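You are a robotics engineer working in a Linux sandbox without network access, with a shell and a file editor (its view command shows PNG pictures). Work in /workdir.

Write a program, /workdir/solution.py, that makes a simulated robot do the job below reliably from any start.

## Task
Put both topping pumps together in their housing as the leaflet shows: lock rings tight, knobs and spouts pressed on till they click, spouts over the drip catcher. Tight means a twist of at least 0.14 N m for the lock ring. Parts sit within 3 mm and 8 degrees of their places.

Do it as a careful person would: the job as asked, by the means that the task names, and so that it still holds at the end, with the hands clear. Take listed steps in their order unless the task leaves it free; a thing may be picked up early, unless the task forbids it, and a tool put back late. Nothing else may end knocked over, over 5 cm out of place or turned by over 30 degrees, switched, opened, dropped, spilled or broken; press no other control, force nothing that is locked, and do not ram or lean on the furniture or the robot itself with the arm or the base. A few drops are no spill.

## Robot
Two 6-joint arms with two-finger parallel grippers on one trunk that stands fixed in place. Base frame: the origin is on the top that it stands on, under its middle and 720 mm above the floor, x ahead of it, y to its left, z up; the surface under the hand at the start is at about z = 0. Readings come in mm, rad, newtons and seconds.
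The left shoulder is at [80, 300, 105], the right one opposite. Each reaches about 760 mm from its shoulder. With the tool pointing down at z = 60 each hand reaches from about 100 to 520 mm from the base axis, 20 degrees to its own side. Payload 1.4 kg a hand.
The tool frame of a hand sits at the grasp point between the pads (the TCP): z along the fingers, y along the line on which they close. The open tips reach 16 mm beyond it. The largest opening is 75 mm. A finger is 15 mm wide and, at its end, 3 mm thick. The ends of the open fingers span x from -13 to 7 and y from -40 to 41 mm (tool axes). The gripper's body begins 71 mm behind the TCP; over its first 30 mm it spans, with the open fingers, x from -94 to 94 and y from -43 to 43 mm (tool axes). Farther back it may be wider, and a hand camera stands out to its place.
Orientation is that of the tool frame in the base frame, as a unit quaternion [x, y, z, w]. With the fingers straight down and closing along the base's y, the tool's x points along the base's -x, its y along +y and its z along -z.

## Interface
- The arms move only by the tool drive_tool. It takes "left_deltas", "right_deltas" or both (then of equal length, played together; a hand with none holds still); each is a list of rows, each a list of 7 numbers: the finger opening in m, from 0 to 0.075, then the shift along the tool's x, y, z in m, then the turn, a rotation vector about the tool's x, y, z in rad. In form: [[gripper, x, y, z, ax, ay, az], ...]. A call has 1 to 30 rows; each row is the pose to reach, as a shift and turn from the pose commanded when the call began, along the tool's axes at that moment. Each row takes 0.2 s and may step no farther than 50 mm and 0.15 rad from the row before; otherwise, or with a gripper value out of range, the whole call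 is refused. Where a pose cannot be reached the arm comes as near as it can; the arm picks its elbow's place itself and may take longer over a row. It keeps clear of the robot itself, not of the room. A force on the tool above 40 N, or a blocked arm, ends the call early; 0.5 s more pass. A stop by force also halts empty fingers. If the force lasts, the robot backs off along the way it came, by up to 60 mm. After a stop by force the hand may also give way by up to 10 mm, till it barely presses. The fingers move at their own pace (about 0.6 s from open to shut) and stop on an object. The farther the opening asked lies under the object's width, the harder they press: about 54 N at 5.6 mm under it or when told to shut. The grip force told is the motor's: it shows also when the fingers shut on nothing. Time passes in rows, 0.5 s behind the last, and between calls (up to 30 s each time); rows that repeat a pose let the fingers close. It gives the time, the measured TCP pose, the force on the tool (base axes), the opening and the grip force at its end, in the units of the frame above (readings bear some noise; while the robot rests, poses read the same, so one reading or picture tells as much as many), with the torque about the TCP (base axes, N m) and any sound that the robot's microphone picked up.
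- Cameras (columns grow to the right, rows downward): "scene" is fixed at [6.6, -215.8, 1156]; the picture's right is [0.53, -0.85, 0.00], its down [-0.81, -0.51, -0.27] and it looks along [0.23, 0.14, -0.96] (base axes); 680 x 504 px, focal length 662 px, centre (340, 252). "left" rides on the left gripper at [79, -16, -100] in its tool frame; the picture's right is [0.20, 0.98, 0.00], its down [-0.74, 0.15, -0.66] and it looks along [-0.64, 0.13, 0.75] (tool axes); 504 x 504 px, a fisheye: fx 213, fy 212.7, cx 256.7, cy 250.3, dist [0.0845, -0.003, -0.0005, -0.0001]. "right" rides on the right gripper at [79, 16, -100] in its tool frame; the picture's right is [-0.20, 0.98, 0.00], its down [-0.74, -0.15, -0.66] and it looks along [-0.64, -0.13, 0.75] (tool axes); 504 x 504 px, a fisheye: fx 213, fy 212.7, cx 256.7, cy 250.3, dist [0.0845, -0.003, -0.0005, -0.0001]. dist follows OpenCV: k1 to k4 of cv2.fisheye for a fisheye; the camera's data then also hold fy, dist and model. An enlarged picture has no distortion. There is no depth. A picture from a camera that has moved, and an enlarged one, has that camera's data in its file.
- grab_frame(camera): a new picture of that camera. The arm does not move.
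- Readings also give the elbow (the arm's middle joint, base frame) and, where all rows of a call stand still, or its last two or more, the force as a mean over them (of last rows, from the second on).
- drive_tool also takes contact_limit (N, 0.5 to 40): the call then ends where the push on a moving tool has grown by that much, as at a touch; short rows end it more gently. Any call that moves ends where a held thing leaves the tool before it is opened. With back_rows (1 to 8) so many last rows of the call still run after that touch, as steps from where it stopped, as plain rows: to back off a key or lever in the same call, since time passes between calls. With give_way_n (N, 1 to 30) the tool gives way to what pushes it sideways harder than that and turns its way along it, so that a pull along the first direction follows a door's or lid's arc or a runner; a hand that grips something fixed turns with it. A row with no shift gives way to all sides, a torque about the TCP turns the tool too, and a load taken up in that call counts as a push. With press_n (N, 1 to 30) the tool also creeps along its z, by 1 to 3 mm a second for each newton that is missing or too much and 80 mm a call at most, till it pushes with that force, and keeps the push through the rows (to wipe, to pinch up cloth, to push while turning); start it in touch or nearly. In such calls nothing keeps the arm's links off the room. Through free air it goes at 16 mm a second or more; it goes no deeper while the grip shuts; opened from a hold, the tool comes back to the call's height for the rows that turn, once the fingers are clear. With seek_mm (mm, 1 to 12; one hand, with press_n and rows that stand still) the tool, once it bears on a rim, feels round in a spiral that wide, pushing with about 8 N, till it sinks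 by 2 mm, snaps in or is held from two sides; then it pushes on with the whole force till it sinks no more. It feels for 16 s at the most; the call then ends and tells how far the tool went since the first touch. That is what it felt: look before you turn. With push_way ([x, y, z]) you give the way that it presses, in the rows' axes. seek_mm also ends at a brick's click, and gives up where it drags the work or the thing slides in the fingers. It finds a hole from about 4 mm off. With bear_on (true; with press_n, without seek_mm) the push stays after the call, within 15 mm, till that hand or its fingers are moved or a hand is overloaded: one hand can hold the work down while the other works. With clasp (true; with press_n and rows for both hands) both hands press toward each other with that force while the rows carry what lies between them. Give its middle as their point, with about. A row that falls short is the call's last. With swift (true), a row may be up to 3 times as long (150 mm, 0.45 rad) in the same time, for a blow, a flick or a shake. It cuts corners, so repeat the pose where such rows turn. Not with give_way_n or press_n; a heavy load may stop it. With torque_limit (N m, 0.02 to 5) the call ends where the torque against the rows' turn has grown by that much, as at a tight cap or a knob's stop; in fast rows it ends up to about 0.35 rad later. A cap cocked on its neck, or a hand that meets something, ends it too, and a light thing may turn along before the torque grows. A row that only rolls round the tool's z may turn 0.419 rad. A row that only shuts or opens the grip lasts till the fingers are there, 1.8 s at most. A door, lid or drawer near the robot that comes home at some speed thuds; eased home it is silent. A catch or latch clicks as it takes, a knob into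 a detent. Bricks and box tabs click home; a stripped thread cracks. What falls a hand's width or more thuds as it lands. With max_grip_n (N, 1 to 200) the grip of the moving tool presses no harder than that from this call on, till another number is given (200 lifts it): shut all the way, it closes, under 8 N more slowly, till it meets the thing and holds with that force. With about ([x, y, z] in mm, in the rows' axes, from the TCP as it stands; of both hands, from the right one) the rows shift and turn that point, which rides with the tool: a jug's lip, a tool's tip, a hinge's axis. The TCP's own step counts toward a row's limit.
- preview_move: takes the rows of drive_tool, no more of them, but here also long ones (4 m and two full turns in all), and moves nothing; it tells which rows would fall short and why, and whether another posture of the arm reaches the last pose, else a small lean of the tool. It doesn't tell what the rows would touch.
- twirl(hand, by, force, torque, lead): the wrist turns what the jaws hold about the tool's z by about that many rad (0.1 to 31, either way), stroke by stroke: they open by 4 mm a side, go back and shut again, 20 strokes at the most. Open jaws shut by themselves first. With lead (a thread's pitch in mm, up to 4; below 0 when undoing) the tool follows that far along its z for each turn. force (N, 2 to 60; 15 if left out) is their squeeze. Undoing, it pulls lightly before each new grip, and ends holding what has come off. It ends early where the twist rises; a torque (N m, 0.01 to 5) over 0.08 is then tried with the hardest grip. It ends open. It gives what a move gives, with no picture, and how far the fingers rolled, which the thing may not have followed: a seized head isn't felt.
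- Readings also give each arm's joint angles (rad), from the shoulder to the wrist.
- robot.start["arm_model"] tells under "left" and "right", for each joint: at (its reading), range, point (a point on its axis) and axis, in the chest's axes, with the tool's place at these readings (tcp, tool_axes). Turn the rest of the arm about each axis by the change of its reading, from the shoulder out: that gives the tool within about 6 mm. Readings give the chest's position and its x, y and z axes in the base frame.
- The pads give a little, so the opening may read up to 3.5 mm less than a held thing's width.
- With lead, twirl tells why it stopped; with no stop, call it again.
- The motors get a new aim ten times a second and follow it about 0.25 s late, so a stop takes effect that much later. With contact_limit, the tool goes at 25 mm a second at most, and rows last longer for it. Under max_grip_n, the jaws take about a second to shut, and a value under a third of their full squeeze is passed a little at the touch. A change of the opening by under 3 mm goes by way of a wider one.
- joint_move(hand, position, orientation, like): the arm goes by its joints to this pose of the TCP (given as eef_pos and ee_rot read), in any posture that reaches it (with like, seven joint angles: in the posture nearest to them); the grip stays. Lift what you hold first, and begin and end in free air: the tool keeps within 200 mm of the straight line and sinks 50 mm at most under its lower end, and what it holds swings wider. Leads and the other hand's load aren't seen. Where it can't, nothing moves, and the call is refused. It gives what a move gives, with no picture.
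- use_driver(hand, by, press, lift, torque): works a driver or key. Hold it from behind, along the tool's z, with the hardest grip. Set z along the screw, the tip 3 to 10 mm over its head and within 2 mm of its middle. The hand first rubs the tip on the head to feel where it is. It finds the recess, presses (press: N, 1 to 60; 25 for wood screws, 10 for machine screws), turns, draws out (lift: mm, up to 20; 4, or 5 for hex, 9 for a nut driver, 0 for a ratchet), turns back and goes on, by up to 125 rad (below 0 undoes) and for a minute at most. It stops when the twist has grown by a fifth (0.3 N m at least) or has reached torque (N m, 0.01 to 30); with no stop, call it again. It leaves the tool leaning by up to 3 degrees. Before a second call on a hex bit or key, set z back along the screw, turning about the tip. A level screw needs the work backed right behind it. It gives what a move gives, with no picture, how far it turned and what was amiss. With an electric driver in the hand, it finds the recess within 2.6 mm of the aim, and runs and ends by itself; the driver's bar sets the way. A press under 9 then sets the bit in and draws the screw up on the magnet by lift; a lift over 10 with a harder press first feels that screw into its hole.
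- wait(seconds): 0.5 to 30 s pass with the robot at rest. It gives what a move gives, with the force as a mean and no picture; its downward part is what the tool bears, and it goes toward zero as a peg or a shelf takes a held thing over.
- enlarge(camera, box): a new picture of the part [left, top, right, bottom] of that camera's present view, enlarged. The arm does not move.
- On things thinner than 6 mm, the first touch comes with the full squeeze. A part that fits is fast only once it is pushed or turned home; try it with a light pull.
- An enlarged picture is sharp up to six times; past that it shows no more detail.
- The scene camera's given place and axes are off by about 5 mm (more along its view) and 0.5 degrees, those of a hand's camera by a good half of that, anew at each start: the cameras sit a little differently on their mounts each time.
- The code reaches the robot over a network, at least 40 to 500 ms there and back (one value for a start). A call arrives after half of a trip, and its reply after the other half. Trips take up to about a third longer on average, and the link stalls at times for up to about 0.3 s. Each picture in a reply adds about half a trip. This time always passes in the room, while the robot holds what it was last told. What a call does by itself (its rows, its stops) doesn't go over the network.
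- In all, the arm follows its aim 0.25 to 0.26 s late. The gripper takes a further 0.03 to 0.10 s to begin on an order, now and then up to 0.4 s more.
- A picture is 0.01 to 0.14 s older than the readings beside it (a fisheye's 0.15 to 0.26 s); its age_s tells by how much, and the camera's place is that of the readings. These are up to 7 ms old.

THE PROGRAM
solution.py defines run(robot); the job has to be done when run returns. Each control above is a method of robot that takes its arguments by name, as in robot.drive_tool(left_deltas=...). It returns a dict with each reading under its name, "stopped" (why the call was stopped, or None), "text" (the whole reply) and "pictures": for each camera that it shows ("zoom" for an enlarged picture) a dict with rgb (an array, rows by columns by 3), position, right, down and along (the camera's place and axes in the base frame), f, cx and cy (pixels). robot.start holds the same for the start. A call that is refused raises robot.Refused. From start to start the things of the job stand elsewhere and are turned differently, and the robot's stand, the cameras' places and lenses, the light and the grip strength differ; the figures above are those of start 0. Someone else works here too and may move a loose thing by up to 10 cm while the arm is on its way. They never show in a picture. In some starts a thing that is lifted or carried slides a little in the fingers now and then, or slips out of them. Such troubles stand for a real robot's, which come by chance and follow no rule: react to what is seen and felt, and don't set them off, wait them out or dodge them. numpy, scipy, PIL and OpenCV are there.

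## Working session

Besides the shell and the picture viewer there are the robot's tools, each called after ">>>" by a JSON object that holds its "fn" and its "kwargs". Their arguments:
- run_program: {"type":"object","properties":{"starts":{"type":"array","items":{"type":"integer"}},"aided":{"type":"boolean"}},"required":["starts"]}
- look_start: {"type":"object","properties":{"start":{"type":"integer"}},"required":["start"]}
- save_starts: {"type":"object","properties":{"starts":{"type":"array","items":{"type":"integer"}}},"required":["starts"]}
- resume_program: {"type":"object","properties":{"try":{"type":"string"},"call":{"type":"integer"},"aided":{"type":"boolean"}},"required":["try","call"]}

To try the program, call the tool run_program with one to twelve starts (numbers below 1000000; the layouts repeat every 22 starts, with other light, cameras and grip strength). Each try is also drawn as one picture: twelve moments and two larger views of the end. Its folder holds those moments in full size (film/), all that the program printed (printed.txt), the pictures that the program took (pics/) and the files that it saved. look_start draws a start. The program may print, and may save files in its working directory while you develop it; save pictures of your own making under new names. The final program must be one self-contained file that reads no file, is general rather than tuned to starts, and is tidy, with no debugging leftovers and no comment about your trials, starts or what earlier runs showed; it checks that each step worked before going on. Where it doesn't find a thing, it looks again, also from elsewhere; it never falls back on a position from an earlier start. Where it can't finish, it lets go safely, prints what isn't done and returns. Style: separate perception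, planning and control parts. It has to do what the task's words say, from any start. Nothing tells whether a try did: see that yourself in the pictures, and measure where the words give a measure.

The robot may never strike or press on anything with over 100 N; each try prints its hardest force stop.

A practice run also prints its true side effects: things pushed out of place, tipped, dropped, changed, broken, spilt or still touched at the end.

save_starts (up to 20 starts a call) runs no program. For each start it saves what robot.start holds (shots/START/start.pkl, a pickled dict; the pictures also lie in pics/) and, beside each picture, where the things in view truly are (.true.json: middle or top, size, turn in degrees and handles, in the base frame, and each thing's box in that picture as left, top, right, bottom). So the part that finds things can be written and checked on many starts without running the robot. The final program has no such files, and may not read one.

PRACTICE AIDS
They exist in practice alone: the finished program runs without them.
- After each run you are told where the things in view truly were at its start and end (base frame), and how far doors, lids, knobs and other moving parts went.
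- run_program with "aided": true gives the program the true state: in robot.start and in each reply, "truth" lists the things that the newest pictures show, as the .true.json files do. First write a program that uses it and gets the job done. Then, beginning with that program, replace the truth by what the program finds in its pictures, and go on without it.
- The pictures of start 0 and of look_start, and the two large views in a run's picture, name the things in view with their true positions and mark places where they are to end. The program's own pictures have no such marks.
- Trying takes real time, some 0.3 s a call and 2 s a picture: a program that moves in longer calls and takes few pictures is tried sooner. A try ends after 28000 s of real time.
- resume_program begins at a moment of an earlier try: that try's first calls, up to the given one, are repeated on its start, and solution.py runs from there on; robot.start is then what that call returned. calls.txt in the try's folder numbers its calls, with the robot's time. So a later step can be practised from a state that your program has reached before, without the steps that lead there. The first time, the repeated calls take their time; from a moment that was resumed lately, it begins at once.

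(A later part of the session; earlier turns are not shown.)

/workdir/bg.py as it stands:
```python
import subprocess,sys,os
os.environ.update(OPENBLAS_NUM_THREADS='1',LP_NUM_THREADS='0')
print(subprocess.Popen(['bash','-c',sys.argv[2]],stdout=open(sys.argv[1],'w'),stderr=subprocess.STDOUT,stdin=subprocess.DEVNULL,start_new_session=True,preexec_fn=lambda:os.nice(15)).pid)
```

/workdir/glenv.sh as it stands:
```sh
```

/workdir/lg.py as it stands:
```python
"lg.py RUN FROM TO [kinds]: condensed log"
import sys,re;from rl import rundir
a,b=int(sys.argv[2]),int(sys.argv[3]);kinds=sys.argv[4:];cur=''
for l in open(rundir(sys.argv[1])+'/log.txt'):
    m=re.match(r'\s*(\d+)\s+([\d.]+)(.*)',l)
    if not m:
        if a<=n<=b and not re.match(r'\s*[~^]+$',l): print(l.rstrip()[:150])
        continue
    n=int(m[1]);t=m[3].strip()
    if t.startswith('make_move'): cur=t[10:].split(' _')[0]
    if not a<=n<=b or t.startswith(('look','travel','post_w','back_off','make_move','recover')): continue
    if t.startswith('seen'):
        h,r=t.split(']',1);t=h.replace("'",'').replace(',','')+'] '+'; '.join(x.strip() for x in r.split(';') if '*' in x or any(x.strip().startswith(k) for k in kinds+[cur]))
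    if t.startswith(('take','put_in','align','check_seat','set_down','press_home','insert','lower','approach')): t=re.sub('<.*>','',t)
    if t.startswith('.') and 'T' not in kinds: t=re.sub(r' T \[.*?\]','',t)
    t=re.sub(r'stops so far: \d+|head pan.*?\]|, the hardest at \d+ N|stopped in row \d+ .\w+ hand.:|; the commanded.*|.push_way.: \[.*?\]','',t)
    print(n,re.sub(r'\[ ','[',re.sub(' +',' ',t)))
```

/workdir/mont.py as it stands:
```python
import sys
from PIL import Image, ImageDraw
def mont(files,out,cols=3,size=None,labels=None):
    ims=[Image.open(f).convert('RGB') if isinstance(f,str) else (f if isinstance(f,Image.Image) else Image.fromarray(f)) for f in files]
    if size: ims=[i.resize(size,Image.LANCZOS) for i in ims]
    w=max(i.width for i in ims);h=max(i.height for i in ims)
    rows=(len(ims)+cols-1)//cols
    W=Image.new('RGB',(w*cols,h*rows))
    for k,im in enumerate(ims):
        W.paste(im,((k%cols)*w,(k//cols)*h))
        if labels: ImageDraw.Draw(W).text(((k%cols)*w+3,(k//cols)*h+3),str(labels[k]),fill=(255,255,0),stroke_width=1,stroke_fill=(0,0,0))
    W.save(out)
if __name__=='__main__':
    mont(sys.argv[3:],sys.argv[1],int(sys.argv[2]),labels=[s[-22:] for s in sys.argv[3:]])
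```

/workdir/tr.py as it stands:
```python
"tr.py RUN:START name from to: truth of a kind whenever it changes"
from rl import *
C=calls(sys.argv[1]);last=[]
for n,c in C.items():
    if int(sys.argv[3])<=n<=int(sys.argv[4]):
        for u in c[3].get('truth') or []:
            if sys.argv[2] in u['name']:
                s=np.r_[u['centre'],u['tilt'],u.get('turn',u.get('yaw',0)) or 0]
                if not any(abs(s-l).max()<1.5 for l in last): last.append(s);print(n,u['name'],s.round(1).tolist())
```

```bash
cd /workdir; tail -1 train4.log; (. ./glenv.sh; python3 bg.py label.log 'python3 label.py 023:133 023:137 023:148 023:144 023:153 023:143 023:151 023:139'); grep "SETBACK\|plan <" runs/023_start139/log.txt | cut -c1-170; tail -qn1 runs/023_start*/log.txt
```

```text
5705s it 14799 heat 2.031 err 1.076 scale 0.141 aux 1.702 gn 189.6 w 311
12014
  36   41.7  plan <jar left from [337. 593.  50.] to [250. 233.  12.] w2.2 g[28.  0. 88.] gz[ 0.   0.3 -0.9] tilt 20/20> 0.2s
  63   85.8  plan <jar right from [ 514. -121.   56.] to [253. 130.  12.] w2.2 g[ 0. 54. 88.] gz[ 0.5  0.  -0.9] tilt 27/30> 0.1s
  86  121.2  plan <body left from [383. -31.  65.] to [234. 233.  26.] w33.5 g[  0.    3.  109.2] gz[-0.  -0.5 -0.9] tilt 30/30> 1.4s
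 111  157.5  plan <body left from [270. 355.  65.] to [430. 369.   8.] w33.5 g[  0.8  -1.9 109.6] gz[-0.1  0.3 -0.9] tilt 20/20> 1.1s
 134  184.8  plan <body left from [418. 382.  65.] to [237. 129.  26.] w33.5 g[  2.8   1.1 109.2] gz[-0.5 -0.2 -0.9] tilt 30/30> 0.8s
 143  202.4   SETBACK stopped in row 6 (left hand): the held thing left the tool; the commanded pose is now the measured one
 150  207.1  plan <body left from [415. 382.  64.] to [237. 129.  26.] w33.5 g[  2.8   1.1 109.2] gz[-0.5 -0.2 -0.9] tilt 30/30> 0.8s
 178  239.9  plan <ball left from [433. 240.   8.] to [236. 129. 148.] w16.0 g[-0.   0.  18.5] gz[ 0.  0. -1.] tilt 0/22> 1.3s
 197  269.4  plan <ball left from [527. 526.   8.] to [234. 233. 148.] w16.0 g[-0.   0.  18.5] gz[ 0.  0. -1.] tilt 22/22> 0.3s
 216  293.8  plan <spring left from [377. 490.  43.] to [236. 128. 117.] w23.5 g[ 0.  0. 58.] gz[ 0.3  0.  -0.9] tilt 20/20> 1.3s
 243  324.7  plan <spring left from [244.  37.  44.] to [234. 233. 118.] w23.5 g[ 0.  0. 58.] gz[ 0.3  0.  -0.9] tilt 20/20> 0.5s
 272  354.1  plan <plunger left from [ 182. -233.   42.] to [234. 234. 104.] w10.0 g[ 0.  0. 70.] gz[ 0.5  0.  -0.9] tilt 30/30> 1.2s
 298  391.6  plan <plunger right from [ 97. 192.  42.] to [236. 128. 104.] w10.0 g[-5.5  0.  77.1] gz[ 0.6  0.  -0.8] tilt 39/38> 0.5s
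 320  424.4  plan <ring left from [116. 472.   9.] to [236. 129. 134.] w46.0 g[-3.4  0.  18.4] gz[ 0.3  0.  -0.9] tilt 20/20> 0.4s
 352  475.0  plan <ring left from [ 343. -154.   18.] to [234. 233. 134.] w46.0 g[-5.   0.  17.7] gz[ 0.5  0.  -0.9] tilt 30/30> 0.2s
 460  737.8  plan <brown knob left from [232. 582.  13.] to [283. -55. 323.] w18.0 g[ 2.8  0.  -5.6] gz[-0.3  0.   1. ] tilt 15/111> 2.1s
 484  772.3  plan <brown knob right from [286. -65. 331.] to [237. 127. 179.] w34.3 g[ 0.   1.  18.1] gz[ 0.   0.6 -0.8] tilt 76/38> 0.2s
 498  791.7  plan <red knob left from [120.  31.  12.] to [234. 232. 178.] w36.0 g[-2.   0.  21.5] gz[ 0.5  0.  -0.9] tilt 29/30> 0.2s
 509  809.3    SETBACK the red knob wasn't seen where it had been
 509  809.3  plan <red knob left from [102. 125.  13.] to [234. 232. 178.] w36.0 g[-2.   0.  21.5] gz[ 0.5  0.  -0.9] tilt 30/30> 0.2s
 533  839.2    SETBACK it didn't click
 536  839.2  plan <red knob left from [228. 236. 231.] to [234. 232. 178.] w34.3 g[-5.  -0.7 21. ] gz[ 0.5  0.  -0.9] tilt 27/31> 0.1s
 548  852.3    SETBACK it didn't click
 551  852.3  plan <red knob left from [225. 239. 229.] to [356. 385.   8.] w34.3 g[-5.3  0.2 21. ] gz[ 0.5  0.  -0.8] tilt 27/33> 1.2s
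 564  866.8  plan <red knob left from [357. 387.  20.] to [234. 232. 178.] w36.0 g[ 0.  0. 18.] gz[ 0.3  0.  -0.9] tilt 20/20> 0.2s
 588  890.7    SETBACK it didn't click
 591  890.7  plan <red knob left from [227. 235. 209.] to [298. -28.   8.] w34.2 g[-1.7  0.1 18.6] gz[ 0.3  0.  -0.9] tilt 15/19> 1.9s
 615  916.4  plan <red knob left from [297. -28.  21.] to [234. 232. 178.] w36.0 g[-8.7  0.  24.8] gz[ 0.8  0.  -0.6] tilt 52/52> 1.6s
 641  950.0    SETBACK it didn't click
 644  950.0  plan <red knob left from [222. 237. 224.] to [234. 232. 178.] w34.1 g[-10.    0.3  23.8] gz[ 0.8  0.  -0.6] tilt 47/55> 1.2s
 657  966.5    SETBACK it didn't click
 660  966.5  plan <red knob left from [225. 238. 227.] to [234. 232. 178.] w34.1 g[-10.   -0.7  22.8] gz[ 0.8 -0.  -0.6] tilt 50/55> 3.1s
 672  982.0    SETBACK it didn't click
 675  982.0 SETBACK GIVEUP red knob
 675  982.0  SETBACK there is no room to set it down
 675  982.0  SETBACK there is no room to set it down
 675  982.0  SETBACK there is no room to set it down
 675  982.0  SETBACK there is no room to set it down
 687 1004.4  plan <spout left from [198. 605.   9.] to [303. 483.  20.] w17.0 g[10.6 -0.  19.7] gz[-1.   0.   0.3] tilt 9/9> 3.9s
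 710 1045.4  plan <spout left from [341. 473.  17.] to [289. 234. 117.] w17.0 g[10.5  2.8 28.8] gz[-0.8 -0.2 -0.5] tilt 39/59> 3.6s
 737 1088.1  plan <spout right from [111. -83.   9.] to [212.  -5. 221.] w17.0 g[12.1  0.  19.3] gz[-1.   0.   0.3] tilt 9/31> 2.3s
 766 1129.5  plan <spout left from [176.  -7. 206.] to [292. 131. 118.] w10.6 g[  0.  -10.3  59.4] gz[-0.  -0.5 -0.9] tilt 77/29> 1.9s
 795 1159.0  plan <catcher right from [ 509. -280.    8.] to [127. -97.   0.] w39.0 g[ -0.  -14.4  19.9] gz[ 0.   0.2 -1. ] tilt 10/10> 1.6s
 812 1184.7     SETBACK the catcher slid in the fingers
 812 1184.7  plan <catcher right from [125. -96.  54.] to [137. -51.   0.] w38.0 g[  1.3 -13.6  22.3] gz[-0.   0.3 -0.9] tilt 16/19> 0.7s
 824 1202.2  plan <catcher left from [134. -50.   9.] to [352. 184.   9.] w39.0 g[-18.    1.9  22.8] gz[-0.  -0.2 -1. ] tilt 10/10> 0.2s
 851 1232.8    SETBACK it didn't go in
 854 1232.8  plan <catcher left from [352. 184.  37.] to [352. 184.   9.] w38.0 g[-19.    1.9  28. ] gz[ 0.  -0.2 -1. ] tilt 11/12> 0.1s
 742 1274.0 END cpu 106.663726445 17
 664 1081.4 END cpu 103.355067825 17
 885 1277.8 END cpu 138.56108012 16
1574 2005.8 END cpu 336.51054214 14
 862 1284.4 END cpu 134.325115754 16
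 789 1305.9 END cpu 116.872840838 17
1788 2303.5 END cpu 367.172534104 16
 750 1258.3 END cpu 200.832532959 16
```

View /workdir/runs/023_start139/film.png

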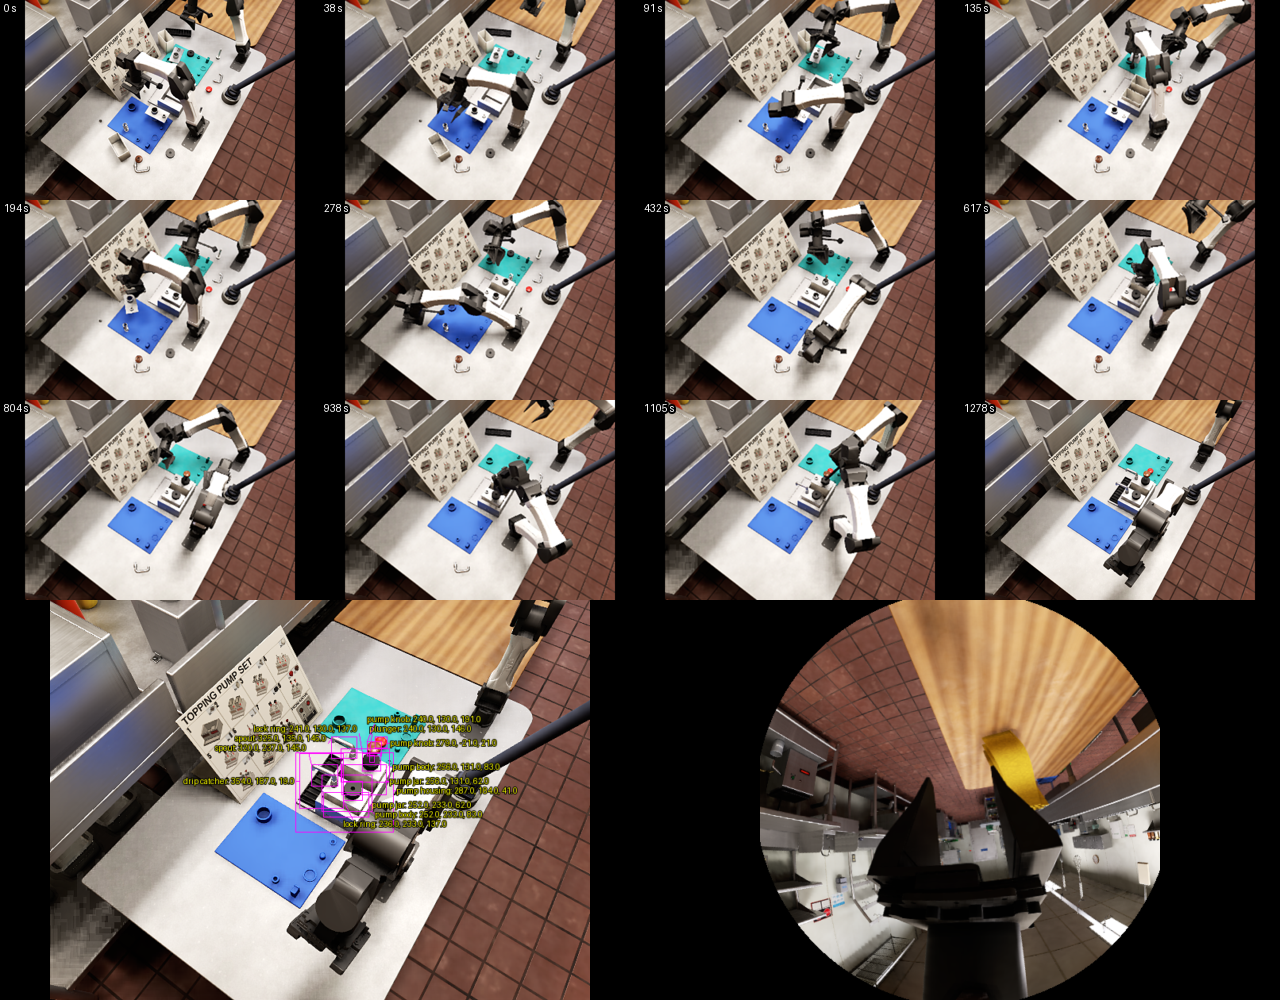

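```bash
cd /workdir; python3 lg.py 023:139 250 300 | cut -c1-260; python3 tr.py 023:139 "return spring" 252 275; python3 tr.py 023:139 "plunger" 288 305 | tail -8
```

```text
250 seen [s14 r14 l12 l29] plunger [-0.3 -3. -0.3] 0/0; brown knob [-0. 3.3 -0.1] 180/180
251 . l 6 [248.9 45.4 66.4] F [-0.2 0.1 0.6] w 50.7
252 seen [l20] brown knob [-0.1 3.3 -0.1] 180/180
253 . l 1 {'max_grip_n': 20} [248.8 45.8 64.6] F [-0.1 0.2 -0.1] w 22.9
254 . l 5 [249.7 46.1 108. ] F [0. -1.2 -0.2] w 22.2
254 put_in spring 1
255 . l 13 [242.8 233.6 204.9] F [0.2 -0.8 1.4] w 22.2
255 insert 32 0 5
255 lower 32 0 _
255 align 32
259 seen [s11 r21 l21 l36] *spring [-8.1 5.1 24.1] 8/22; plunger [-0.2 -3. -0.2] 0/0; brown knob [-0. 3.2 -0.1] 180/180
260 . l 5 [235.9 236.9 203.8] F [-0.9 0.4 -1.3] w 22.2
264 seen [s12 r21 l20 l42] *spring [-13.2 4.9 22.4] 2/33; plunger [-0.2 -3.1 -0.2] 0/0; brown knob [-0. 3.2 -0. ] 180/180
265 . l 8 [232.4 238. 188. ] F [0.8 -0.7 2.5] w 22.2
266 . l 4 [232.8 237.1 175.6] F [1.1 -0.1 1.7] w 22.2
266 -> lower 2.86282745055874
266 let_go spring
267 . l 2 [233.4 236.7 175.1] F [-1.1 0. 0.3] w 22.2
268 . l 1 [233.4 236.9 175.1] F [-0.1 0.2 0.4] w 51.2
269 . l 4 [228.7 238.9 200. ] F [-0.1 -0.1 -0.6] w 51.2
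272 seen [s11 r20 l44] plunger [-0.2 -3.1 -0.2] 0/0; brown knob [0. 3.3 0. ] 180/180
272 check_seat spring 1 _
272 check_seat body 1 _
272 plan <plunger left from [182. -233. 42.] to [234. 234. 104.] w10.0 g[0. 0. 70.] gz[0.5 0. -0.9] tilt 30/30> 1.2s
273 . r 13 [195.6 -23.2 477.6] F [1.6 0.2 3.6] w 30.7
273 take 
273 approach 
274 . r 20 [83.5 -612.8 340.3] F [0. -0.7 1. ] w 30.7
275 . l 13 [186.9 -194.9 117.5] F [0.3 -6.8 1.9] w 38.9
276 seen [l12] plunger [-0.2 -3.1 -0.2] 0/0; brown knob [0. 3.3 0. ] 180/180
279 seen [s3 l5 l11] plunger [-0.2 -3. -0.1] 0/0; brown knob [0.1 3.3 0. ] 180/180
280 . l 6 [193.6 -221.2 71.2] F [-0.3 2.1 -0.5] w 37.5
281 seen [l9] brown knob [0.1 3.3 0. ] 180/180
282 . l 1 {'max_grip_n': 35} [193.9 -222.5 68.4] F [0.2 -1.2 0.6] w 8.9
283 . l 5 [194.2 -222.7 112.8] F [0.3 -0.7 0.8] w 8.9
283 put_in plunger 1
284 . l 18 [239. 236.3 206.9] F [0.9 -1.2 1.3] w 8.9
284 insert 46.0 -1.5 4
284 lower 46.0 -1.5 _
284 align 46.0
287 seen [s10 l21 l35] *plunger [1.5 -0.2 0.3] 1/1; brown knob [0.1 3.1 0. ] 180/180
288 . l 3 [237.4 236.4 208.3] F [1.6 1.1 1.2] w 8.9
291 seen [s10 l19 l34] *plunger [1.4 0.2 0.6] 0/1; brown knob [0.2 3.1 0. ] 180/180
292 . l 7 [237.9 235.5 192.2] F [0.1 0.5 0. ] w 8.9
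293 . l 5 [237.9 235.4 163.4] F [0.1 -1.2 0.1] w 8.9
293 -> lower -0.1447784581178837
293 let_go plunger
294 . l 2 [237.7 235.1 161.5] F [0.1 -0.1 1.6] w 8.9
295 . l 1 [237.9 234.8 161.5] F [0.3 -0.1 0.2] w 36.9
296 . l 6 [212.8 240.5 205.7] F [-0.3 0.3 -1.2] w 36.9
298 seen [s13 l42] brown knob [0.2 3.1 0. ] 180/180
298 check_seat plunger 1 _
298 check_seat body 1 _
298 plan <plunger right from [97. 192. 42.] to [236. 128. 104.] w10.0 g[-5.5 0. 77.1] gz[0.6 0. -0.8] tilt 39/38> 0.5s
299 . l 19 [82.6 611.2 341.6] F [-0.2 -0.2 -0.7] w 36.9
299 take 
299 approach 
300 . r 30 [104.2 178.3 134.9] F [2. 2.8 1.2] w 37.5
252 return spring [238.0, 130.0, 69.0, 0.0, -159.0]
252 return spring [247.0, 39.0, 43.0, 0.0, 69.0]
254 return spring [247.0, 38.0, 62.0, 2.0, 64.0]
255 return spring [254.0, 226.0, 163.0, 22.0, 93.0]
260 return spring [251.0, 230.0, 162.0, 33.0, 91.0]
265 return spring [255.0, 229.0, 152.0, 50.0, 88.0]
266 return spring [261.0, 227.0, 149.0, 69.0, 82.0]
268 return spring [256.0, 172.0, 48.0, 90.0, -87.0]
288 plunger [99.0, 191.0, 42.0, 0.0, -13.0]
288 plunger [234.0, 235.0, 189.0, 1.0, 147.0]
292 plunger [235.0, 234.0, 173.0, 1.0, 147.0]
293 plunger [235.0, 234.0, 144.0, 1.0, 148.0]
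294 plunger [235.0, 234.0, 142.0, 1.0, 148.0]
295 plunger [235.0, 233.0, 86.0, 1.0, 147.0]
305 plunger [97.0, 177.0, 49.0, 1.0, -13.0]
```

```bash
cd /workdir; sed -n 400,690p src/1_perception.py
```

```text
    def resting(self, shape):
        """The prior of a loose thing: it touches what is under it, and mostly rests in one of its usual ways."""
        def prior(pose):
            hull = carry(pose, shape.hull)
            foot = hull[hull[:, Z] < hull[:, Z].min() + 1]
            floors = self.floor(np.vstack([foot + (x, y, 0) for x in (-4, 4) for y in (-4, 4)])) * (not shape.flat)
            drops = floors - foot[:, Z].mean()
            rows = np.vstack([lever(foot - pose[:3, 3]).mean(0)[Z], np.eye(6)[3:5]])
            values = np.r_[drops[abs(drops).argmin()], np.cross(shape.nearest_rest(pose), UP)[:2]]
            astride = np.ptp(self.floor(hull[hull[:, Z] < hull[:, Z].min() + 10.5])) > 0
            tilt = 1e-4 if len(shape.marks) == 1 else np.hypot(0.12 if astride else 0.008, norm(values[1:]) / 1.8)
            spread = np.array([0.02, 1e-4, 1e-4] if shape.flat else [np.hypot(0.5, min(values[0], 0) / 1.8), tilt, tilt])
            return rows / spread[:, None], values / spread
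        return prior

    def prior(self, thing):
        return near_to(*thing.belief) if thing.belief else self.resting(thing.shape)

    def landmarks(self, view):
        """The marks of all things that stood still since this view: owners, numbers, kinds of mark, places."""
        things = [thing for thing in self.things if thing.since <= view.number and not thing.hand]
        return (np.array([thing for thing in things for _ in thing.shape.marks], object),
                np.array([i for thing in things for i in range(len(thing.shape.marks))], int),
                np.array([mark for thing in things for mark in thing.shape.mark_ids], int),
                np.vstack([carry(thing.pose, thing.shape.marks) for thing in things] + [np.zeros((0, 3))]))

    def locate(self, view):
        """Sets a view's pose from the calibration; gives its slopes by the shared and the view's own values."""
        camera = self.cameras[view.camera]
        values = np.r_[camera.values, view.own]
        values = np.vstack([values, values + 1e-4 * np.eye(len(values))])
        poses = camera.pose(view, values[:, :-6], values[:, -6:])
        view.pose = poses[0]
        return step_between(poses[0], poses[1:]).T / 1e-4

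    def register(self, view):
        """Matches a view's marks to the known things, however unsure the camera's pose still is."""
        view.own, view.matches = np.zeros(6), {}
        slopes = self.locate(view)
        doubt = slopes[:, :-6] @ self.doubt[view.camera] @ slopes[:, :-6].T + 2 * slopes[:, -6:] @ slopes[:, -6:].T
        doubt += np.diag([1] * 3 + [1e-5] * 3)
        _, _, marks, points = self.landmarks(view)
        seen = view.sightings()
        i, j = np.nonzero(marks[:, None] == seen["mark"])
        levers = lever(points[i] - view.pose[:3, 3])
        near = agreement(points[i], seen[j], 1.3 * np.sqrt(np.einsum("nij,jk,nik->n", levers, doubt, levers))) > 0.1
        points, seen, levers = points[i[near]], seen[j[near]], levers[near]
        if len(points) < 3:
            return
        weigh, error = ray_errors(points, seen, 1e3)
        rows = weigh @ levers
        normal, pull = 3e5 * np.swapaxes(rows, 1, 2) @ rows, 3e5 * np.einsum("nij,ni->nj", rows, error)
        picks = self.random.choice(len(points), (400, 3), p=seen["trust"] / seen["trust"].sum())
        steps = np.linalg.solve(normal[picks].sum(1) + inv(doubt), pull[picks].sum(1)[..., None])[..., 0]
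        steps[0] = 0
        poses = nudged(view.pose, steps)
        votes = agreement(carry(view.pose @ inv(poses), points), seen, 2.5) @ seen["trust"]
        view.pose = poses[np.argmax(votes - 0.1 * ((steps @ inv(doubt)) * steps).sum(1))]
        self.match(view, 3)
        view.own = np.linalg.lstsq(slopes[:, -6:], step_between(poses[0], view.pose))[0]

    def match(self, view, slack=1.5):
        owners, numbers, marks, points = self.landmarks(view)
        i, j, _ = best_pairs(points, marks, placed(view.seen, view.pose), slack)
        view.matches = {thing: (numbers[i][owners[i] == thing], j[owners[i] == thing])
                        for thing in dict.fromkeys(owners[i])}

    def adjust(self, rounds=3):
        """Bundle adjustment of the things, the calibration and each view, matching the marks anew each round."""
        for slack in np.linspace(1, 0, rounds):
            system = self.memory.extended(self.views)
            for name, camera in self.cameras.items():
                system.add([name], np.eye(len(camera.values)), -camera.values)
            for thing in self.things:
                system.add([thing], np.diag([0.01] * 3 + [1] * 3), np.zeros(6))
                if thing.shape.symmetry == 0:
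                    system.add([thing], np.r_[0, 0, 0, 1e3 * thing.pose[:3, Z]][None], np.zeros(1))
                if not thing.hand:
                    system.add([thing], *self.prior(thing)(thing.pose))
            for view in self.views:
                self.add_equations(system, view, slack)
            doubt = inv(system.normal)
            step = doubt @ system.pull
            self.memory.pull -= self.memory.normal @ step[:len(self.memory.pull)]
            for name, camera in self.cameras.items():
                columns = system.columns([name])
                camera.values, self.doubt[name] = camera.values + step[columns], doubt[np.ix_(columns, columns)]
            for thing in self.things:
                thing.pose = nudged(thing.pose, step[system.columns([thing])])
            for view in self.views:
                view.own = view.own + step[system.columns([view])]
                self.locate(view)
                self.match(view, 1.5 + slack)

    def add_equations(self, system, view, slack):
        """A view's equations in its camera's values, its own, and the steps of the things that it shows."""
        system.add([view], np.eye(6), -view.own)
        if view.opening is not None:
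            system.add([view.camera], *self.cameras[view.camera].fingertip_equations(view))
        if not view.matches:
            return
        slopes = self.locate(view)
        points = [carry(thing.pose, thing.shape.marks[i]) for thing, (i, _) in view.matches.items()]
        seen = placed(view.seen[np.concatenate([j for _, j in view.matches.values()])], view.pose)
        weigh, error = ray_errors(np.vstack(points), seen, slack)
        by_thing = block_diag(*[lever(p - thing.pose[:3, 3]).reshape(-1, 6) for p, thing in zip(points, view.matches)])
        rows = np.concatenate([-lever(np.vstack(points) - view.pose[:3, 3]) @ slopes,
                               by_thing.reshape(len(seen), 3, -1)], -1)
        system.add([view.camera, view, *view.matches], (weigh @ rows).reshape(3 * len(seen), -1), -error.ravel())

    def propose(self, kind, sightings):
        """The best place for a loose thing of this kind among these sightings, and its support."""
        shape, best, to_beat = SHAPES[kind], (None, 0.0), 0.0
        clear = sightings[np.isin(sightings["mark"], shape.mark_ids) & (sightings["trust"] > 0.2)]
        for pose in rough_poses(kind, clear)[:4]:
            pose, support = fit_pose(shape, pose, sightings, self.resting(shape))
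            varied = (support > 0.25).sum() >= min(len(support), 5 if len(support) > 8 else 3 - shape.flat)
            merit = np.sqrt(1 + 3 * support).sum()
            if kind in LOOKALIKE and fit_pose(SHAPES[LOOKALIKE[kind]], pose, sightings, self.resting(shape))[1][0] > support[0]:
                continue
            if varied and support.sum() > enough_support(shape) and merit > to_beat and not self.occupied(shape, pose):
                best, to_beat = (pose, support.sum()), 1.02 * merit
        return best

    def hints(self, kind):
        """Up to three places where stray marks of a kind of thing gather."""
        seen = sightings_in(self.views)
        seen = seen[np.isin(seen["mark"], SHAPES[kind].mark_ids) & (seen["ray"][:, Z] < -0.2)]
        spots, found = np.array([at_height(sighting, 25.0)[0] for sighting in seen]).reshape(-1, 3), []
        votes = agreement(spots[:, None], seen, 30) @ seen["trust"] * on_table(spots)
        while len(found) < 3 and votes.max(initial=0) > 0.6:
            found.append(spots[votes.argmax()])
            votes *= norm(spots - found[-1], axis=1) > 110
        return found

    def occupied(self, shape, pose):
        """Whether a thing with this pose would lie within one of another kind."""
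        middle = carry(pose, shape.middle[None])
        return any(solid_distance(carry(inv(other.pose), middle), other.shape.solids)[0] < (other.shape.radius < 80)
                   for other in self.things if other.shape is not shape and not (shape.flat or other.shape.flat))

    def discover(self, views, kinds=SHAPES):
        """Adds the things that are still missing, as far as these views show them."""
        for kind in kinds:
            while kind in self.missing():
                pose, _ = self.propose(kind, sightings_in(views))
                if pose is None:
                    break
                self.admit(Thing(kind, pose, views[0].number))
                for view in views:
                    self.match(view, 3)

    def revise(self, views):
        """Follows the things that these views show somewhere else than before. Gives them."""
        moved = []
        for thing in self.things:
            if thing.fitted or thing.hand or not any(view.covers(thing.middle) for view in views):
                continue
            seen = sightings_in(views, thing)
            seen = seen[norm(np.cross(thing.middle - seen["origin"], seen["ray"]), axis=1) < 140 + 2 * thing.shape.radius]
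            to_beat = 1.5 * support_for(thing, views) + 0.3
            if seen["trust"] @ np.isin(seen["mark"], thing.shape.mark_ids) < to_beat:
                continue
            pose, support = self.propose(thing.kind, seen)
            if support > to_beat and norm(carry(pose, thing.shape.middle[None]) - thing.middle) < 140 + thing.shape.radius:
                motion = pose @ inv(thing.pose)
                for part in self.things:
                    if part.fitted and thing.kind == "housing":
                        self.loosen(part, motion @ part.pose, SEATED, views[0].number)
                self.loosen(thing, pose, since=views[0].number)
                moved.append(thing)
                for view in views:
                    self.match(view, 3)
        return moved

    def follow(self, part, views, guesses):
        """Fits a part that isn't on the table. Gives each mark's support.

        Each guess is a pose and a prior; the first is the expected one."""
        seen = sightings_in(views, part)
        part.pose, best = fit_pose(part.shape, guesses[0][0], seen, guesses[0][1], (4, 4, 3, 2, 1.5, 1.5))
        to_beat = 1.3 * best.sum() + 0.8
        for pose, prior in guesses:
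            pose, support = fit_pose(part.shape, pose, seen, prior, FAR_SLACKS)
            if support.sum() > to_beat:
                part.pose, best, to_beat = pose, support, 1.1 * support.sum()
        for view in views:
            i, j, _ = best_pairs(carry(part.pose, part.shape.marks), part.shape.mark_ids, placed(view.seen, view.pose), 3)
            if part.hand:
                view.seen = np.delete(view.seen, j)
            self.match(view)
        return best

    def astray(self, part, seat, play, views, evidence):
        """The pose of a part that these views show off its seat with so much evidence, or None."""
        shape, seen = part.shape, sightings_in(views, part)
        seen = seen[norm(np.cross(part.middle - seen["origin"], seen["ray"]), axis=1) < 250]
        seated = fit_pose(shape, seat, seen, near_to(seat, np.array(SEATED) / 10), (0.6 * play,))[1].sum()
        near, near_support = fit_pose(shape, seat, seen, near_to(seat, ADRIFT), FAR_SLACKS)
        for pose, support in sorted([(near, near_support.sum() + 0.3), self.propose(part.kind, seen)], key=lambda p: -p[1]):
            if support > 1.6 * seated + evidence:
                return pose
        return None


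LOOKALIKE = {"brown knob": "red knob", "red knob": "brown knob"}
FAR_SLACKS = (20, 20, 14, 10, 8, 5, 3, 2, 1.5, 1.5)
# How far a part in the housing may be from where it is expected: three shifts and three turns.
SEATED = (1.5, 1.5, 1.0, 0.01, 0.01, 0.02)
SCREWED = (1.5, 1.5, 3.0, 0.01, 0.01, 0.02)
SWIVELLING = (1.5, 1.5, 1.0, 0.01, 0.01, 0.5)
ADRIFT = (5.0, 5.0, 5.0, 0.1, 0.1, 0.1)


def sightings_in(views, of=None):
    return np.concatenate([view.sightings(of) for view in views] + [np.zeros(0, SIGHTING)])


def support_for(thing, views):
    """About how many of its marks these views show where they should be."""
    support = 0.0
    for view in views:
        seen = view.sightings(thing)
        _, j, agree = best_pairs(carry(thing.pose, thing.shape.marks), thing.shape.mark_ids, seen, 1.5)
        support += agree @ seen["trust"][j]
    return support


def at_height(sighting, heights):
    return sighting["origin"] + np.outer((heights - sighting["origin"][Z]) / sighting["ray"][Z], sighting["ray"])


def enough_support(shape):
    return min(0.65 * len(shape.marks), 2.2)


def on_table(points):
    return (points[..., X] > -150) & (points[..., X] < 700) & (abs(points[..., Y]) < 900)


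def rough_poses(kind, sightings):
    """Poses of a thing for which many of these sightings vote, the best first."""
    shape, (turns, odds) = SHAPES[kind], trial_turns(kind)
    marks = carry(turns, shape.marks)
    heights = marks[..., Z] - carry(turns, shape.hull)[..., Z].min(1, keepdims=True)
    seeds, trials = sightings[sightings["ray"][:, Z] < -0.1], []
    rank = 3 * seeds["trust"] - seeds["ray"][:, Z]
    for _ in range(min(len(seeds), 9)):
        seed = seeds[rank.argmax()]
        rank[rank.argmax()] = -np.inf
        rank -= 0.5 * (seeds["mark"] == seed["mark"])
        ray = at_height(seed, np.arange(0, 270, 3.0))
        others = sightings[(sightings["mark"] == seed["mark"]) & (sightings["view"] != seed["view"])]
        crossing = ray[(agreement(ray[:, None], others, 3) @ others["trust"]).argmax(), Z]
        near = sightings[norm(np.cross(ray[::20, None] - sightings["origin"], sightings["ray"]), axis=2).min(0)
                         < 2 * shape.radius + 30]
        i, j = np.nonzero(shape.mark_ids[:, None] == near["mark"])
        groups = np.flatnonzero(np.diff(i, prepend=-1) | np.diff(near["view"][j], prepend=-1))
        for k in np.flatnonzero(shape.mark_ids == seed["mark"]):
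            for height in (heights[:, k] + 3, np.maximum(heights[:, k], crossing)):
                origins = at_height(seed, height) - marks[:, k]
                agree = agreement(marks[:, i] + origins[:, None], near[j], 4 + shape.radius / 12)
                votes = np.maximum.reduceat(agree * near["trust"][j], groups, axis=1).sum(1) * odds * on_table(origins)
                trials.append((votes.max(), shift(*origins[votes.argmax()]) @ turns[votes.argmax()]))
    poses = []
    for votes, pose in sorted(trials, key=lambda trial: -trial[0]):
        points = carry(pose, shape.marks)
        new = all(norm(points[:, None] - carry(other, shape.marks), axis=2).min(1).max() > 6 for other in poses)
        if new and votes > 0.4 * enough_support(shape):
            poses.append(pose)
    return poses


@cache
def trial_turns(kind):
    """Orientations to try for a thing, and how much each is to be expected."""
    shape = SHAPES[kind]
    ups = list(shape.rests)
    if len(shape.marks) == 1:
        return np.eye(4)[None], np.ones(1)
    if not shape.flat:
        ups += [(turn(Z, side) @ turn(Y, tilt))[:3, Z] for tilt in (0.1, 0.45, 0.9, 1.35, 1.8, 2.25)
                for side in np.arange(1 if shape.symmetry == 0 else 10) * PI / 5]
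    turns = turn(Z, np.arange(24) * PI / 12) @ np.array([levelling(up) for up in ups])[:, None]
    odds = [0.65 if i >= len(shape.rests) else 1 if up[Z] == ups[0][Z] else 0.8 for i, up in enumerate(ups)]
    return turns.reshape(-1, 4, 4), np.repeat(odds, 24)
```

```bash
cd /workdir; cat crop.py | head -30; python3 crop.py 023:139 spring 256 257 258 259 261 262 263 264
```

```text
"crop.py RUN:START kind call...: crops round the held/nearest part of that kind with detections and the model's marks"
from rl import *
import sol
from sol import *
from mont import mont
det=Detector();ims=[];labs=[]
for a in sys.argv[1:]:
    if ':' in a: run=a;C=calls(run);V={v['call']:v for v in stream(rundir(run)+'/views.pkl')};continue
    if not a.isdigit(): kind=a;continue
    n=int(a);v=V[n];p=unstretched(pic(run,C[n]));W=View(0,'',p,det,None,None)
    k,pose,h,f=max((t for t in v['things'] if kind in t[0]),key=lambda t:(bool(t[2]),-norm((inv(v['pose'])@t[1])[:2,3])))
    x=carry(inv(v['pose'])@pose,SHAPES[k].middle[None])[0];c=pixels_of(p,x);s=norm(x)/p['f']*150/(SHAPES[k].radius+25);im=cv2.warpAffine(p['rgb'],np.c_[s*np.eye(2),170-s*c],(340,340),flags=cv2.INTER_CUBIC)
    P=lambda q:tuple(np.round(((q-c)*s+170)).astype(int).tolist())
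    for kk,pp,_,_ in v['things']:
        X=carry(inv(v['pose'])@pp,SHAPES[kk].marks)
        for q in pixels_of(p,X[in_picture(p,X)]): cv2.circle(im,P(q),5 if pp is pose else 3,(255,0,255) if pp is pose else (0,160,255),1,cv2.LINE_AA)
    for d,q in zip(W.seen,pixels_of(p,W.seen['ray'])): cv2.circle(im,P(q),1,(0,255,0),-1);cv2.putText(im,f"  {d['mark']}:{d['trust']*9.9:.0f}",P(q),0,.38,(255,0,0))
    ims.append(im);labs.append(f"{n} {v['cam']} {p['f']/norm(x):.1f}")
mont(ims,'/tmp/m.png',min(6,len(ims)) if len(ims)!=9 else 3,labels=labs)
```

View /tmp/m.png

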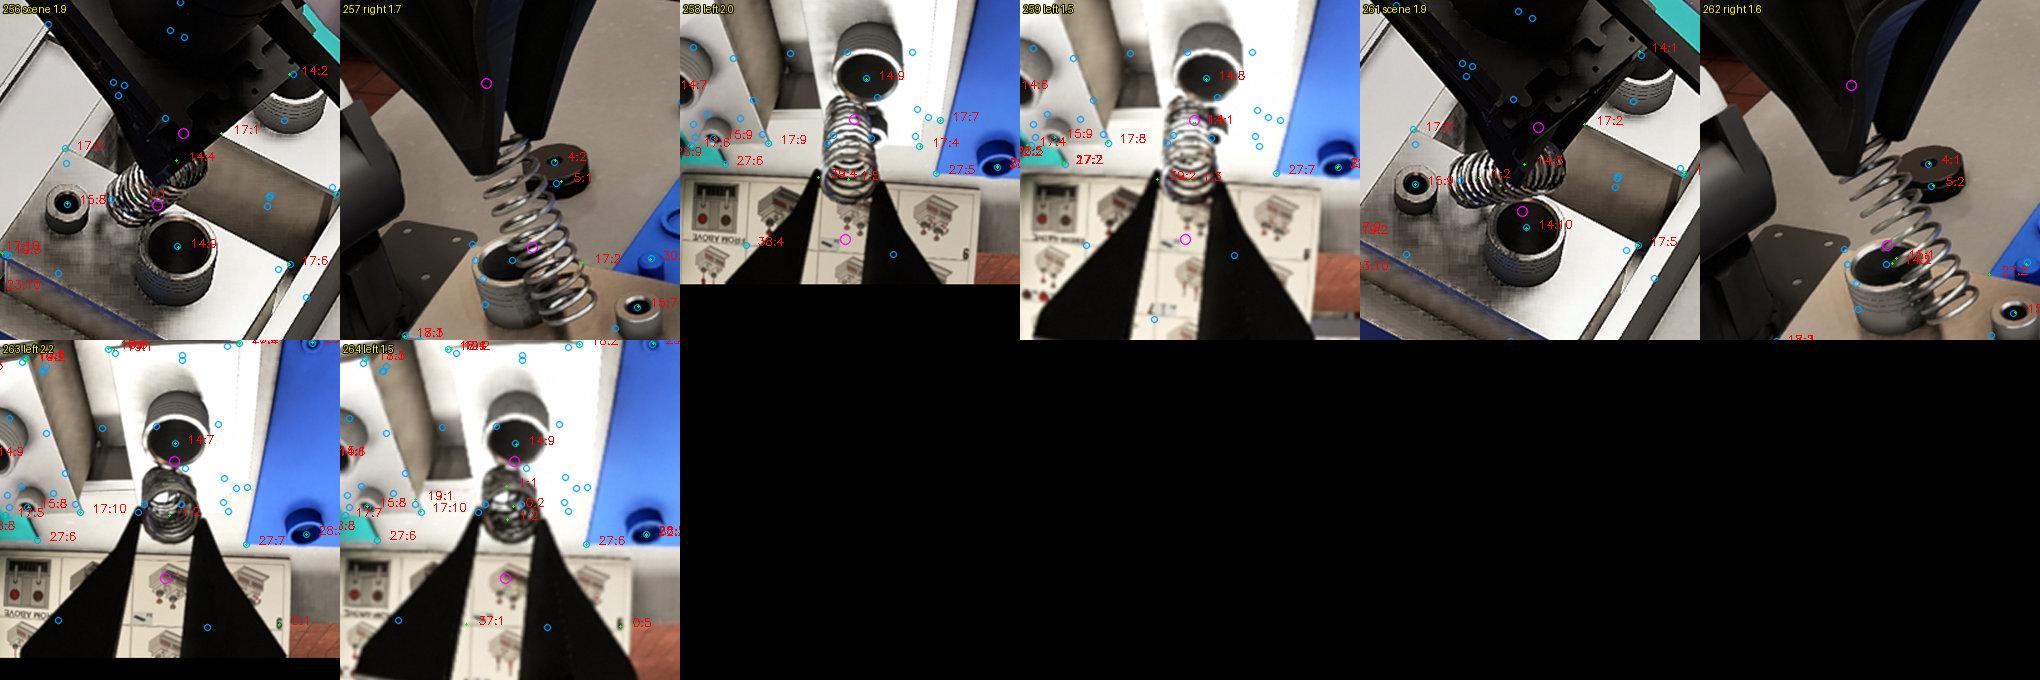

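```bash
cd /workdir; grep -n "SETBACK\|plan <" runs/023_start144/log.txt | cut -c1-190 | sed -n '/catcher/,$p' | head -12; echo;  grep "SETBACK\|plan <" runs/023_start151/log.txt | cut -c1-190 | sed -n '/<ring/,$p' ; echo;  grep "SETBACK\|plan <" runs/023_start153/log.txt | cut -c1-190 | sed -n '/<ball/,/GIVEUP/p'
```

```text
966: 653 1031.7  plan <catcher right from [ 270. -586.    8.] to [ 116. -136.    9.] w39.0 g[ 0.  -4.1 22.8] gz[-0.  -0.2 -1. ] tilt 10/10> 0.3s
989: 665 1065.2    SETBACK stopped in row 5 (right hand): the force on the tool passed its limit at 49 N (the readings are from after the stop); the commanded pose is now the measured one
992: 665 1065.2  plan <catcher right from [ 270. -586.    8.] to [ 116. -136.    9.] w38.2 g[ 0.  -5.2 24. ] gz[-0.  -0.2 -1. ] tilt 10/10> 0.1s
998: 666 1067.5    SETBACK stopped in row 7 (right hand): the force on the tool passed its limit at 50 N (the readings are from after the stop); the commanded pose is now the measured one
1001: 666 1067.5  plan <catcher right from [ 270. -586.    8.] to [ 116. -136.    9.] w38.2 g[ 0.  -5.2 24. ] gz[-0.  -0.2 -1. ] tilt 10/10> 0.1s
1007: 667 1069.7    SETBACK stopped in row 6 (right hand): the force on the tool passed its limit at 50 N (the readings are from after the stop); the commanded pose is now the measured one
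1010: 667 1069.7  plan <catcher right from [ 270. -586.    8.] to [ 116. -136.    9.] w38.2 g[ 0.  -5.2 24. ] gz[-0.  -0.2 -1. ] tilt 10/10> 0.1s
1016: 668 1071.8    SETBACK stopped in row 6 (right hand): the force on the tool passed its limit at 47 N (the readings are from after the stop); the commanded pose is now the measured one
1019: 668 1071.8  plan <catcher right from [ 270. -586.    8.] to [ 116. -136.    9.] w38.2 g[ 0.  -5.2 24. ] gz[-0.  -0.2 -1. ] tilt 10/10> 0.1s
1025: 669 1074.1    SETBACK stopped in row 6 (right hand): the force on the tool passed its limit at 48 N (the readings are from after the stop); the commanded pose is now the measured one
1028: 669 1074.1  plan <catcher right from [ 270. -586.    8.] to [ 116. -136.    9.] w38.2 g[ 0.  -5.2 24. ] gz[-0.  -0.2 -1. ] tilt 10/10> 0.1s
1034: 670 1076.4    SETBACK stopped in row 6 (right hand): the force on the tool passed its limit at 50 N (the readings are from after the stop); the commanded pose is now the measured one

 606  731.2  plan <ring right from [258. 200.  10.] to [ 342. -182.  134.] w46.0 g[-5.   0.  17.7] gz[ 0.5  0.  -0.9] tilt 30/30> 0.4s
 638  785.2  plan <ring right from [  45. -462.   10.] to [ 447. -169.  133.] w46.0 g[ 5.   0.  17.7] gz[-0.5  0.  -0.9] tilt 30/30> 0.1s
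 643  797.3    SETBACK the arm fell short
 643  797.3  plan <ring right from [  45. -462.   10.] to [ 447. -169.  133.] w46.0 g[ 5.   0.  17.7] gz[-0.5  0.  -0.9] tilt 30/30> 0.1s
 644  798.6     SETBACK the arm fell short
 644  798.6  plan <ring right from [  45. -462.   10.] to [ 447. -169.  133.] w46.0 g[ 5.   0.  17.7] gz[-0.5  0.  -0.9] tilt 30/30> 0.1s
 796 1093.0  plan <brown knob right from [145.  32.  14.] to [210.  20. 305.] w18.0 g[ 2.8  0.  -5.6] gz[-0.3  0.   1. ] tilt 16/99> 1.9s
 806 1108.2   SETBACK the fingers missed the brown knob
 806 1108.2  plan <brown knob left from [146.  33.  12.] to [214.  21. 374.] w18.0 g[ 2.8  0.  -5.6] gz[-0.3  0.   1. ] tilt 15/117> 2.0s
 828 1140.8  plan <brown knob right from [215.   9. 381.] to [ 342. -182.  179.] w34.0 g[ 1.1 -4.2 25.6] gz[-0.2  0.6 -0.8] tilt 71/38> 0.2s
 842 1161.6  plan <red knob right from [ 171. -546.   13.] to [ 447. -169.  178.] w36.0 g[-2.   0.  21.5] gz[ 0.5  0.  -0.9] tilt 30/30> 0.2s
 862 1189.7  plan <spout left from [ 208. -308.    8.] to [211. 101. 231.] w17.0 g[ 8.8 -0.  13.7] gz[-0.7  0.   0.7] tilt 40/56> 3.3s
 886 1234.4  plan <spout right from [217.  66. 253.] to [ 348. -236.  117.] w10.6 g[ -2.2 -19.4  57.1] gz[ 0.2  0.2 -1. ] tilt 97/17> 1.7s
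 904 1256.6  plan <spout right from [479. -49.  41.] to [ 452. -224.  117.] w12.0 g[ -0.8 -19.2  49.7] gz[ 0.4  0.6 -0.7] tilt 41/46> 1.9s
 915 1289.2    SETBACK the fingers didn't get round the spout
 915 1289.2  plan <spout right from [528. -65.  24.] to [ 305. -557.   10.] w12.0 g[  2.2 -26.8  56.9] gz[-0.2  0.7 -0.7] tilt 49/47> 2.3s
1078 1447.0    SETBACK the spout wasn't seen where it had been
1209 1577.2  SETBACK the spout wasn't found
1378 1750.9  SETBACK the spout wasn't found
1522 1896.8  SETBACK the spout wasn't found
1642 2111.2  SETBACK the spout wasn't found
1675 2150.0  plan <spout left from [462. -63.  17.] to [271. -17. 158.] w17.0 g[ 9.5  0.  28. ] gz[-0.9  0.  -0.5] tilt 37/36> 2.2s
1683 2163.3    SETBACK the fingers didn't get round the spout
1683 2163.3  plan <spout left from [ 483. -123.    8.] to [299. 110.  10.] w17.0 g[ 8.5  2.3 31.3] gz[-0.7 -0.2 -0.7] tilt 47/45> 6.0s
1689 2176.9    SETBACK the spout doesn't lie as planned
1689 2176.9 SETBACK GIVEUP spout
1697 2186.1  plan <catcher right from [ 322. -728.    8.] to [ 409. -292.    9.] w39.0 g[18.  -0.8 20.7] gz[ 0.   0.6 -0.8] tilt 38/38> 0.3s
1727 2212.8    SETBACK it didn't go in
1730 2212.8  plan <catcher right from [ 411. -291.   39.] to [115. -63.   0.] w38.0 g[17.4  2.4 22.8] gz[ 0.   0.6 -0.8] tilt 39/38> 0.6s
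1747 2239.6  plan <catcher right from [114. -66.  10.] to [ 409. -292.    9.] w39.0 g[ 0.  -4.6 19.9] gz[-0.  -0.2 -1. ] tilt 10/10> 0.2s

 146  221.2  plan <ball left from [116.  89.   8.] to [367. 220. 148.] w16.0 g[-0.   0.  18.5] gz[ 0.  0. -1.] tilt 0/22> 1.5s
 172  254.3  plan <spring left from [ 66. 111.  36.] to [117. -84.   0.] w23.5 g[ 0.  0. 58.] gz[ 0.2  0.  -1. ] tilt 10/10> 14.2s
 199  305.5  plan <ball left from [ 61. 182.   7.] to [368. 116. 148.] w16.0 g[-0.   0.  21.3] gz[ 0.  0. -1.] tilt 33/22> 3.6s
 211  349.4    SETBACK the fingers didn't get round the ball
 212  352.3  plan <ball right from [ 62. 182.   8.] to [368. 116. 148.] w16.0 g[-0.   0.  21.3] gz[ 0.  0. -1.] tilt 50/33> 5.6s
 214  373.5    SETBACK there is no clear way
 214  373.5  plan <ball left from [ 62. 182.   8.] to [368. 116. 148.] w16.0 g[-0.   0.  21.3] gz[ 0.  0. -1.] tilt 33/22> 9.7s
 223  419.1   SETBACK the arm fell short
 224  420.1   SETBACK the arm fell short
 225  421.0   SETBACK the arm fell short
 226  422.0   SETBACK the arm fell short
 227  423.1   SETBACK the arm fell short
 228  424.0   SETBACK the arm fell short
 228  424.0 SETBACK GIVEUP ball
```

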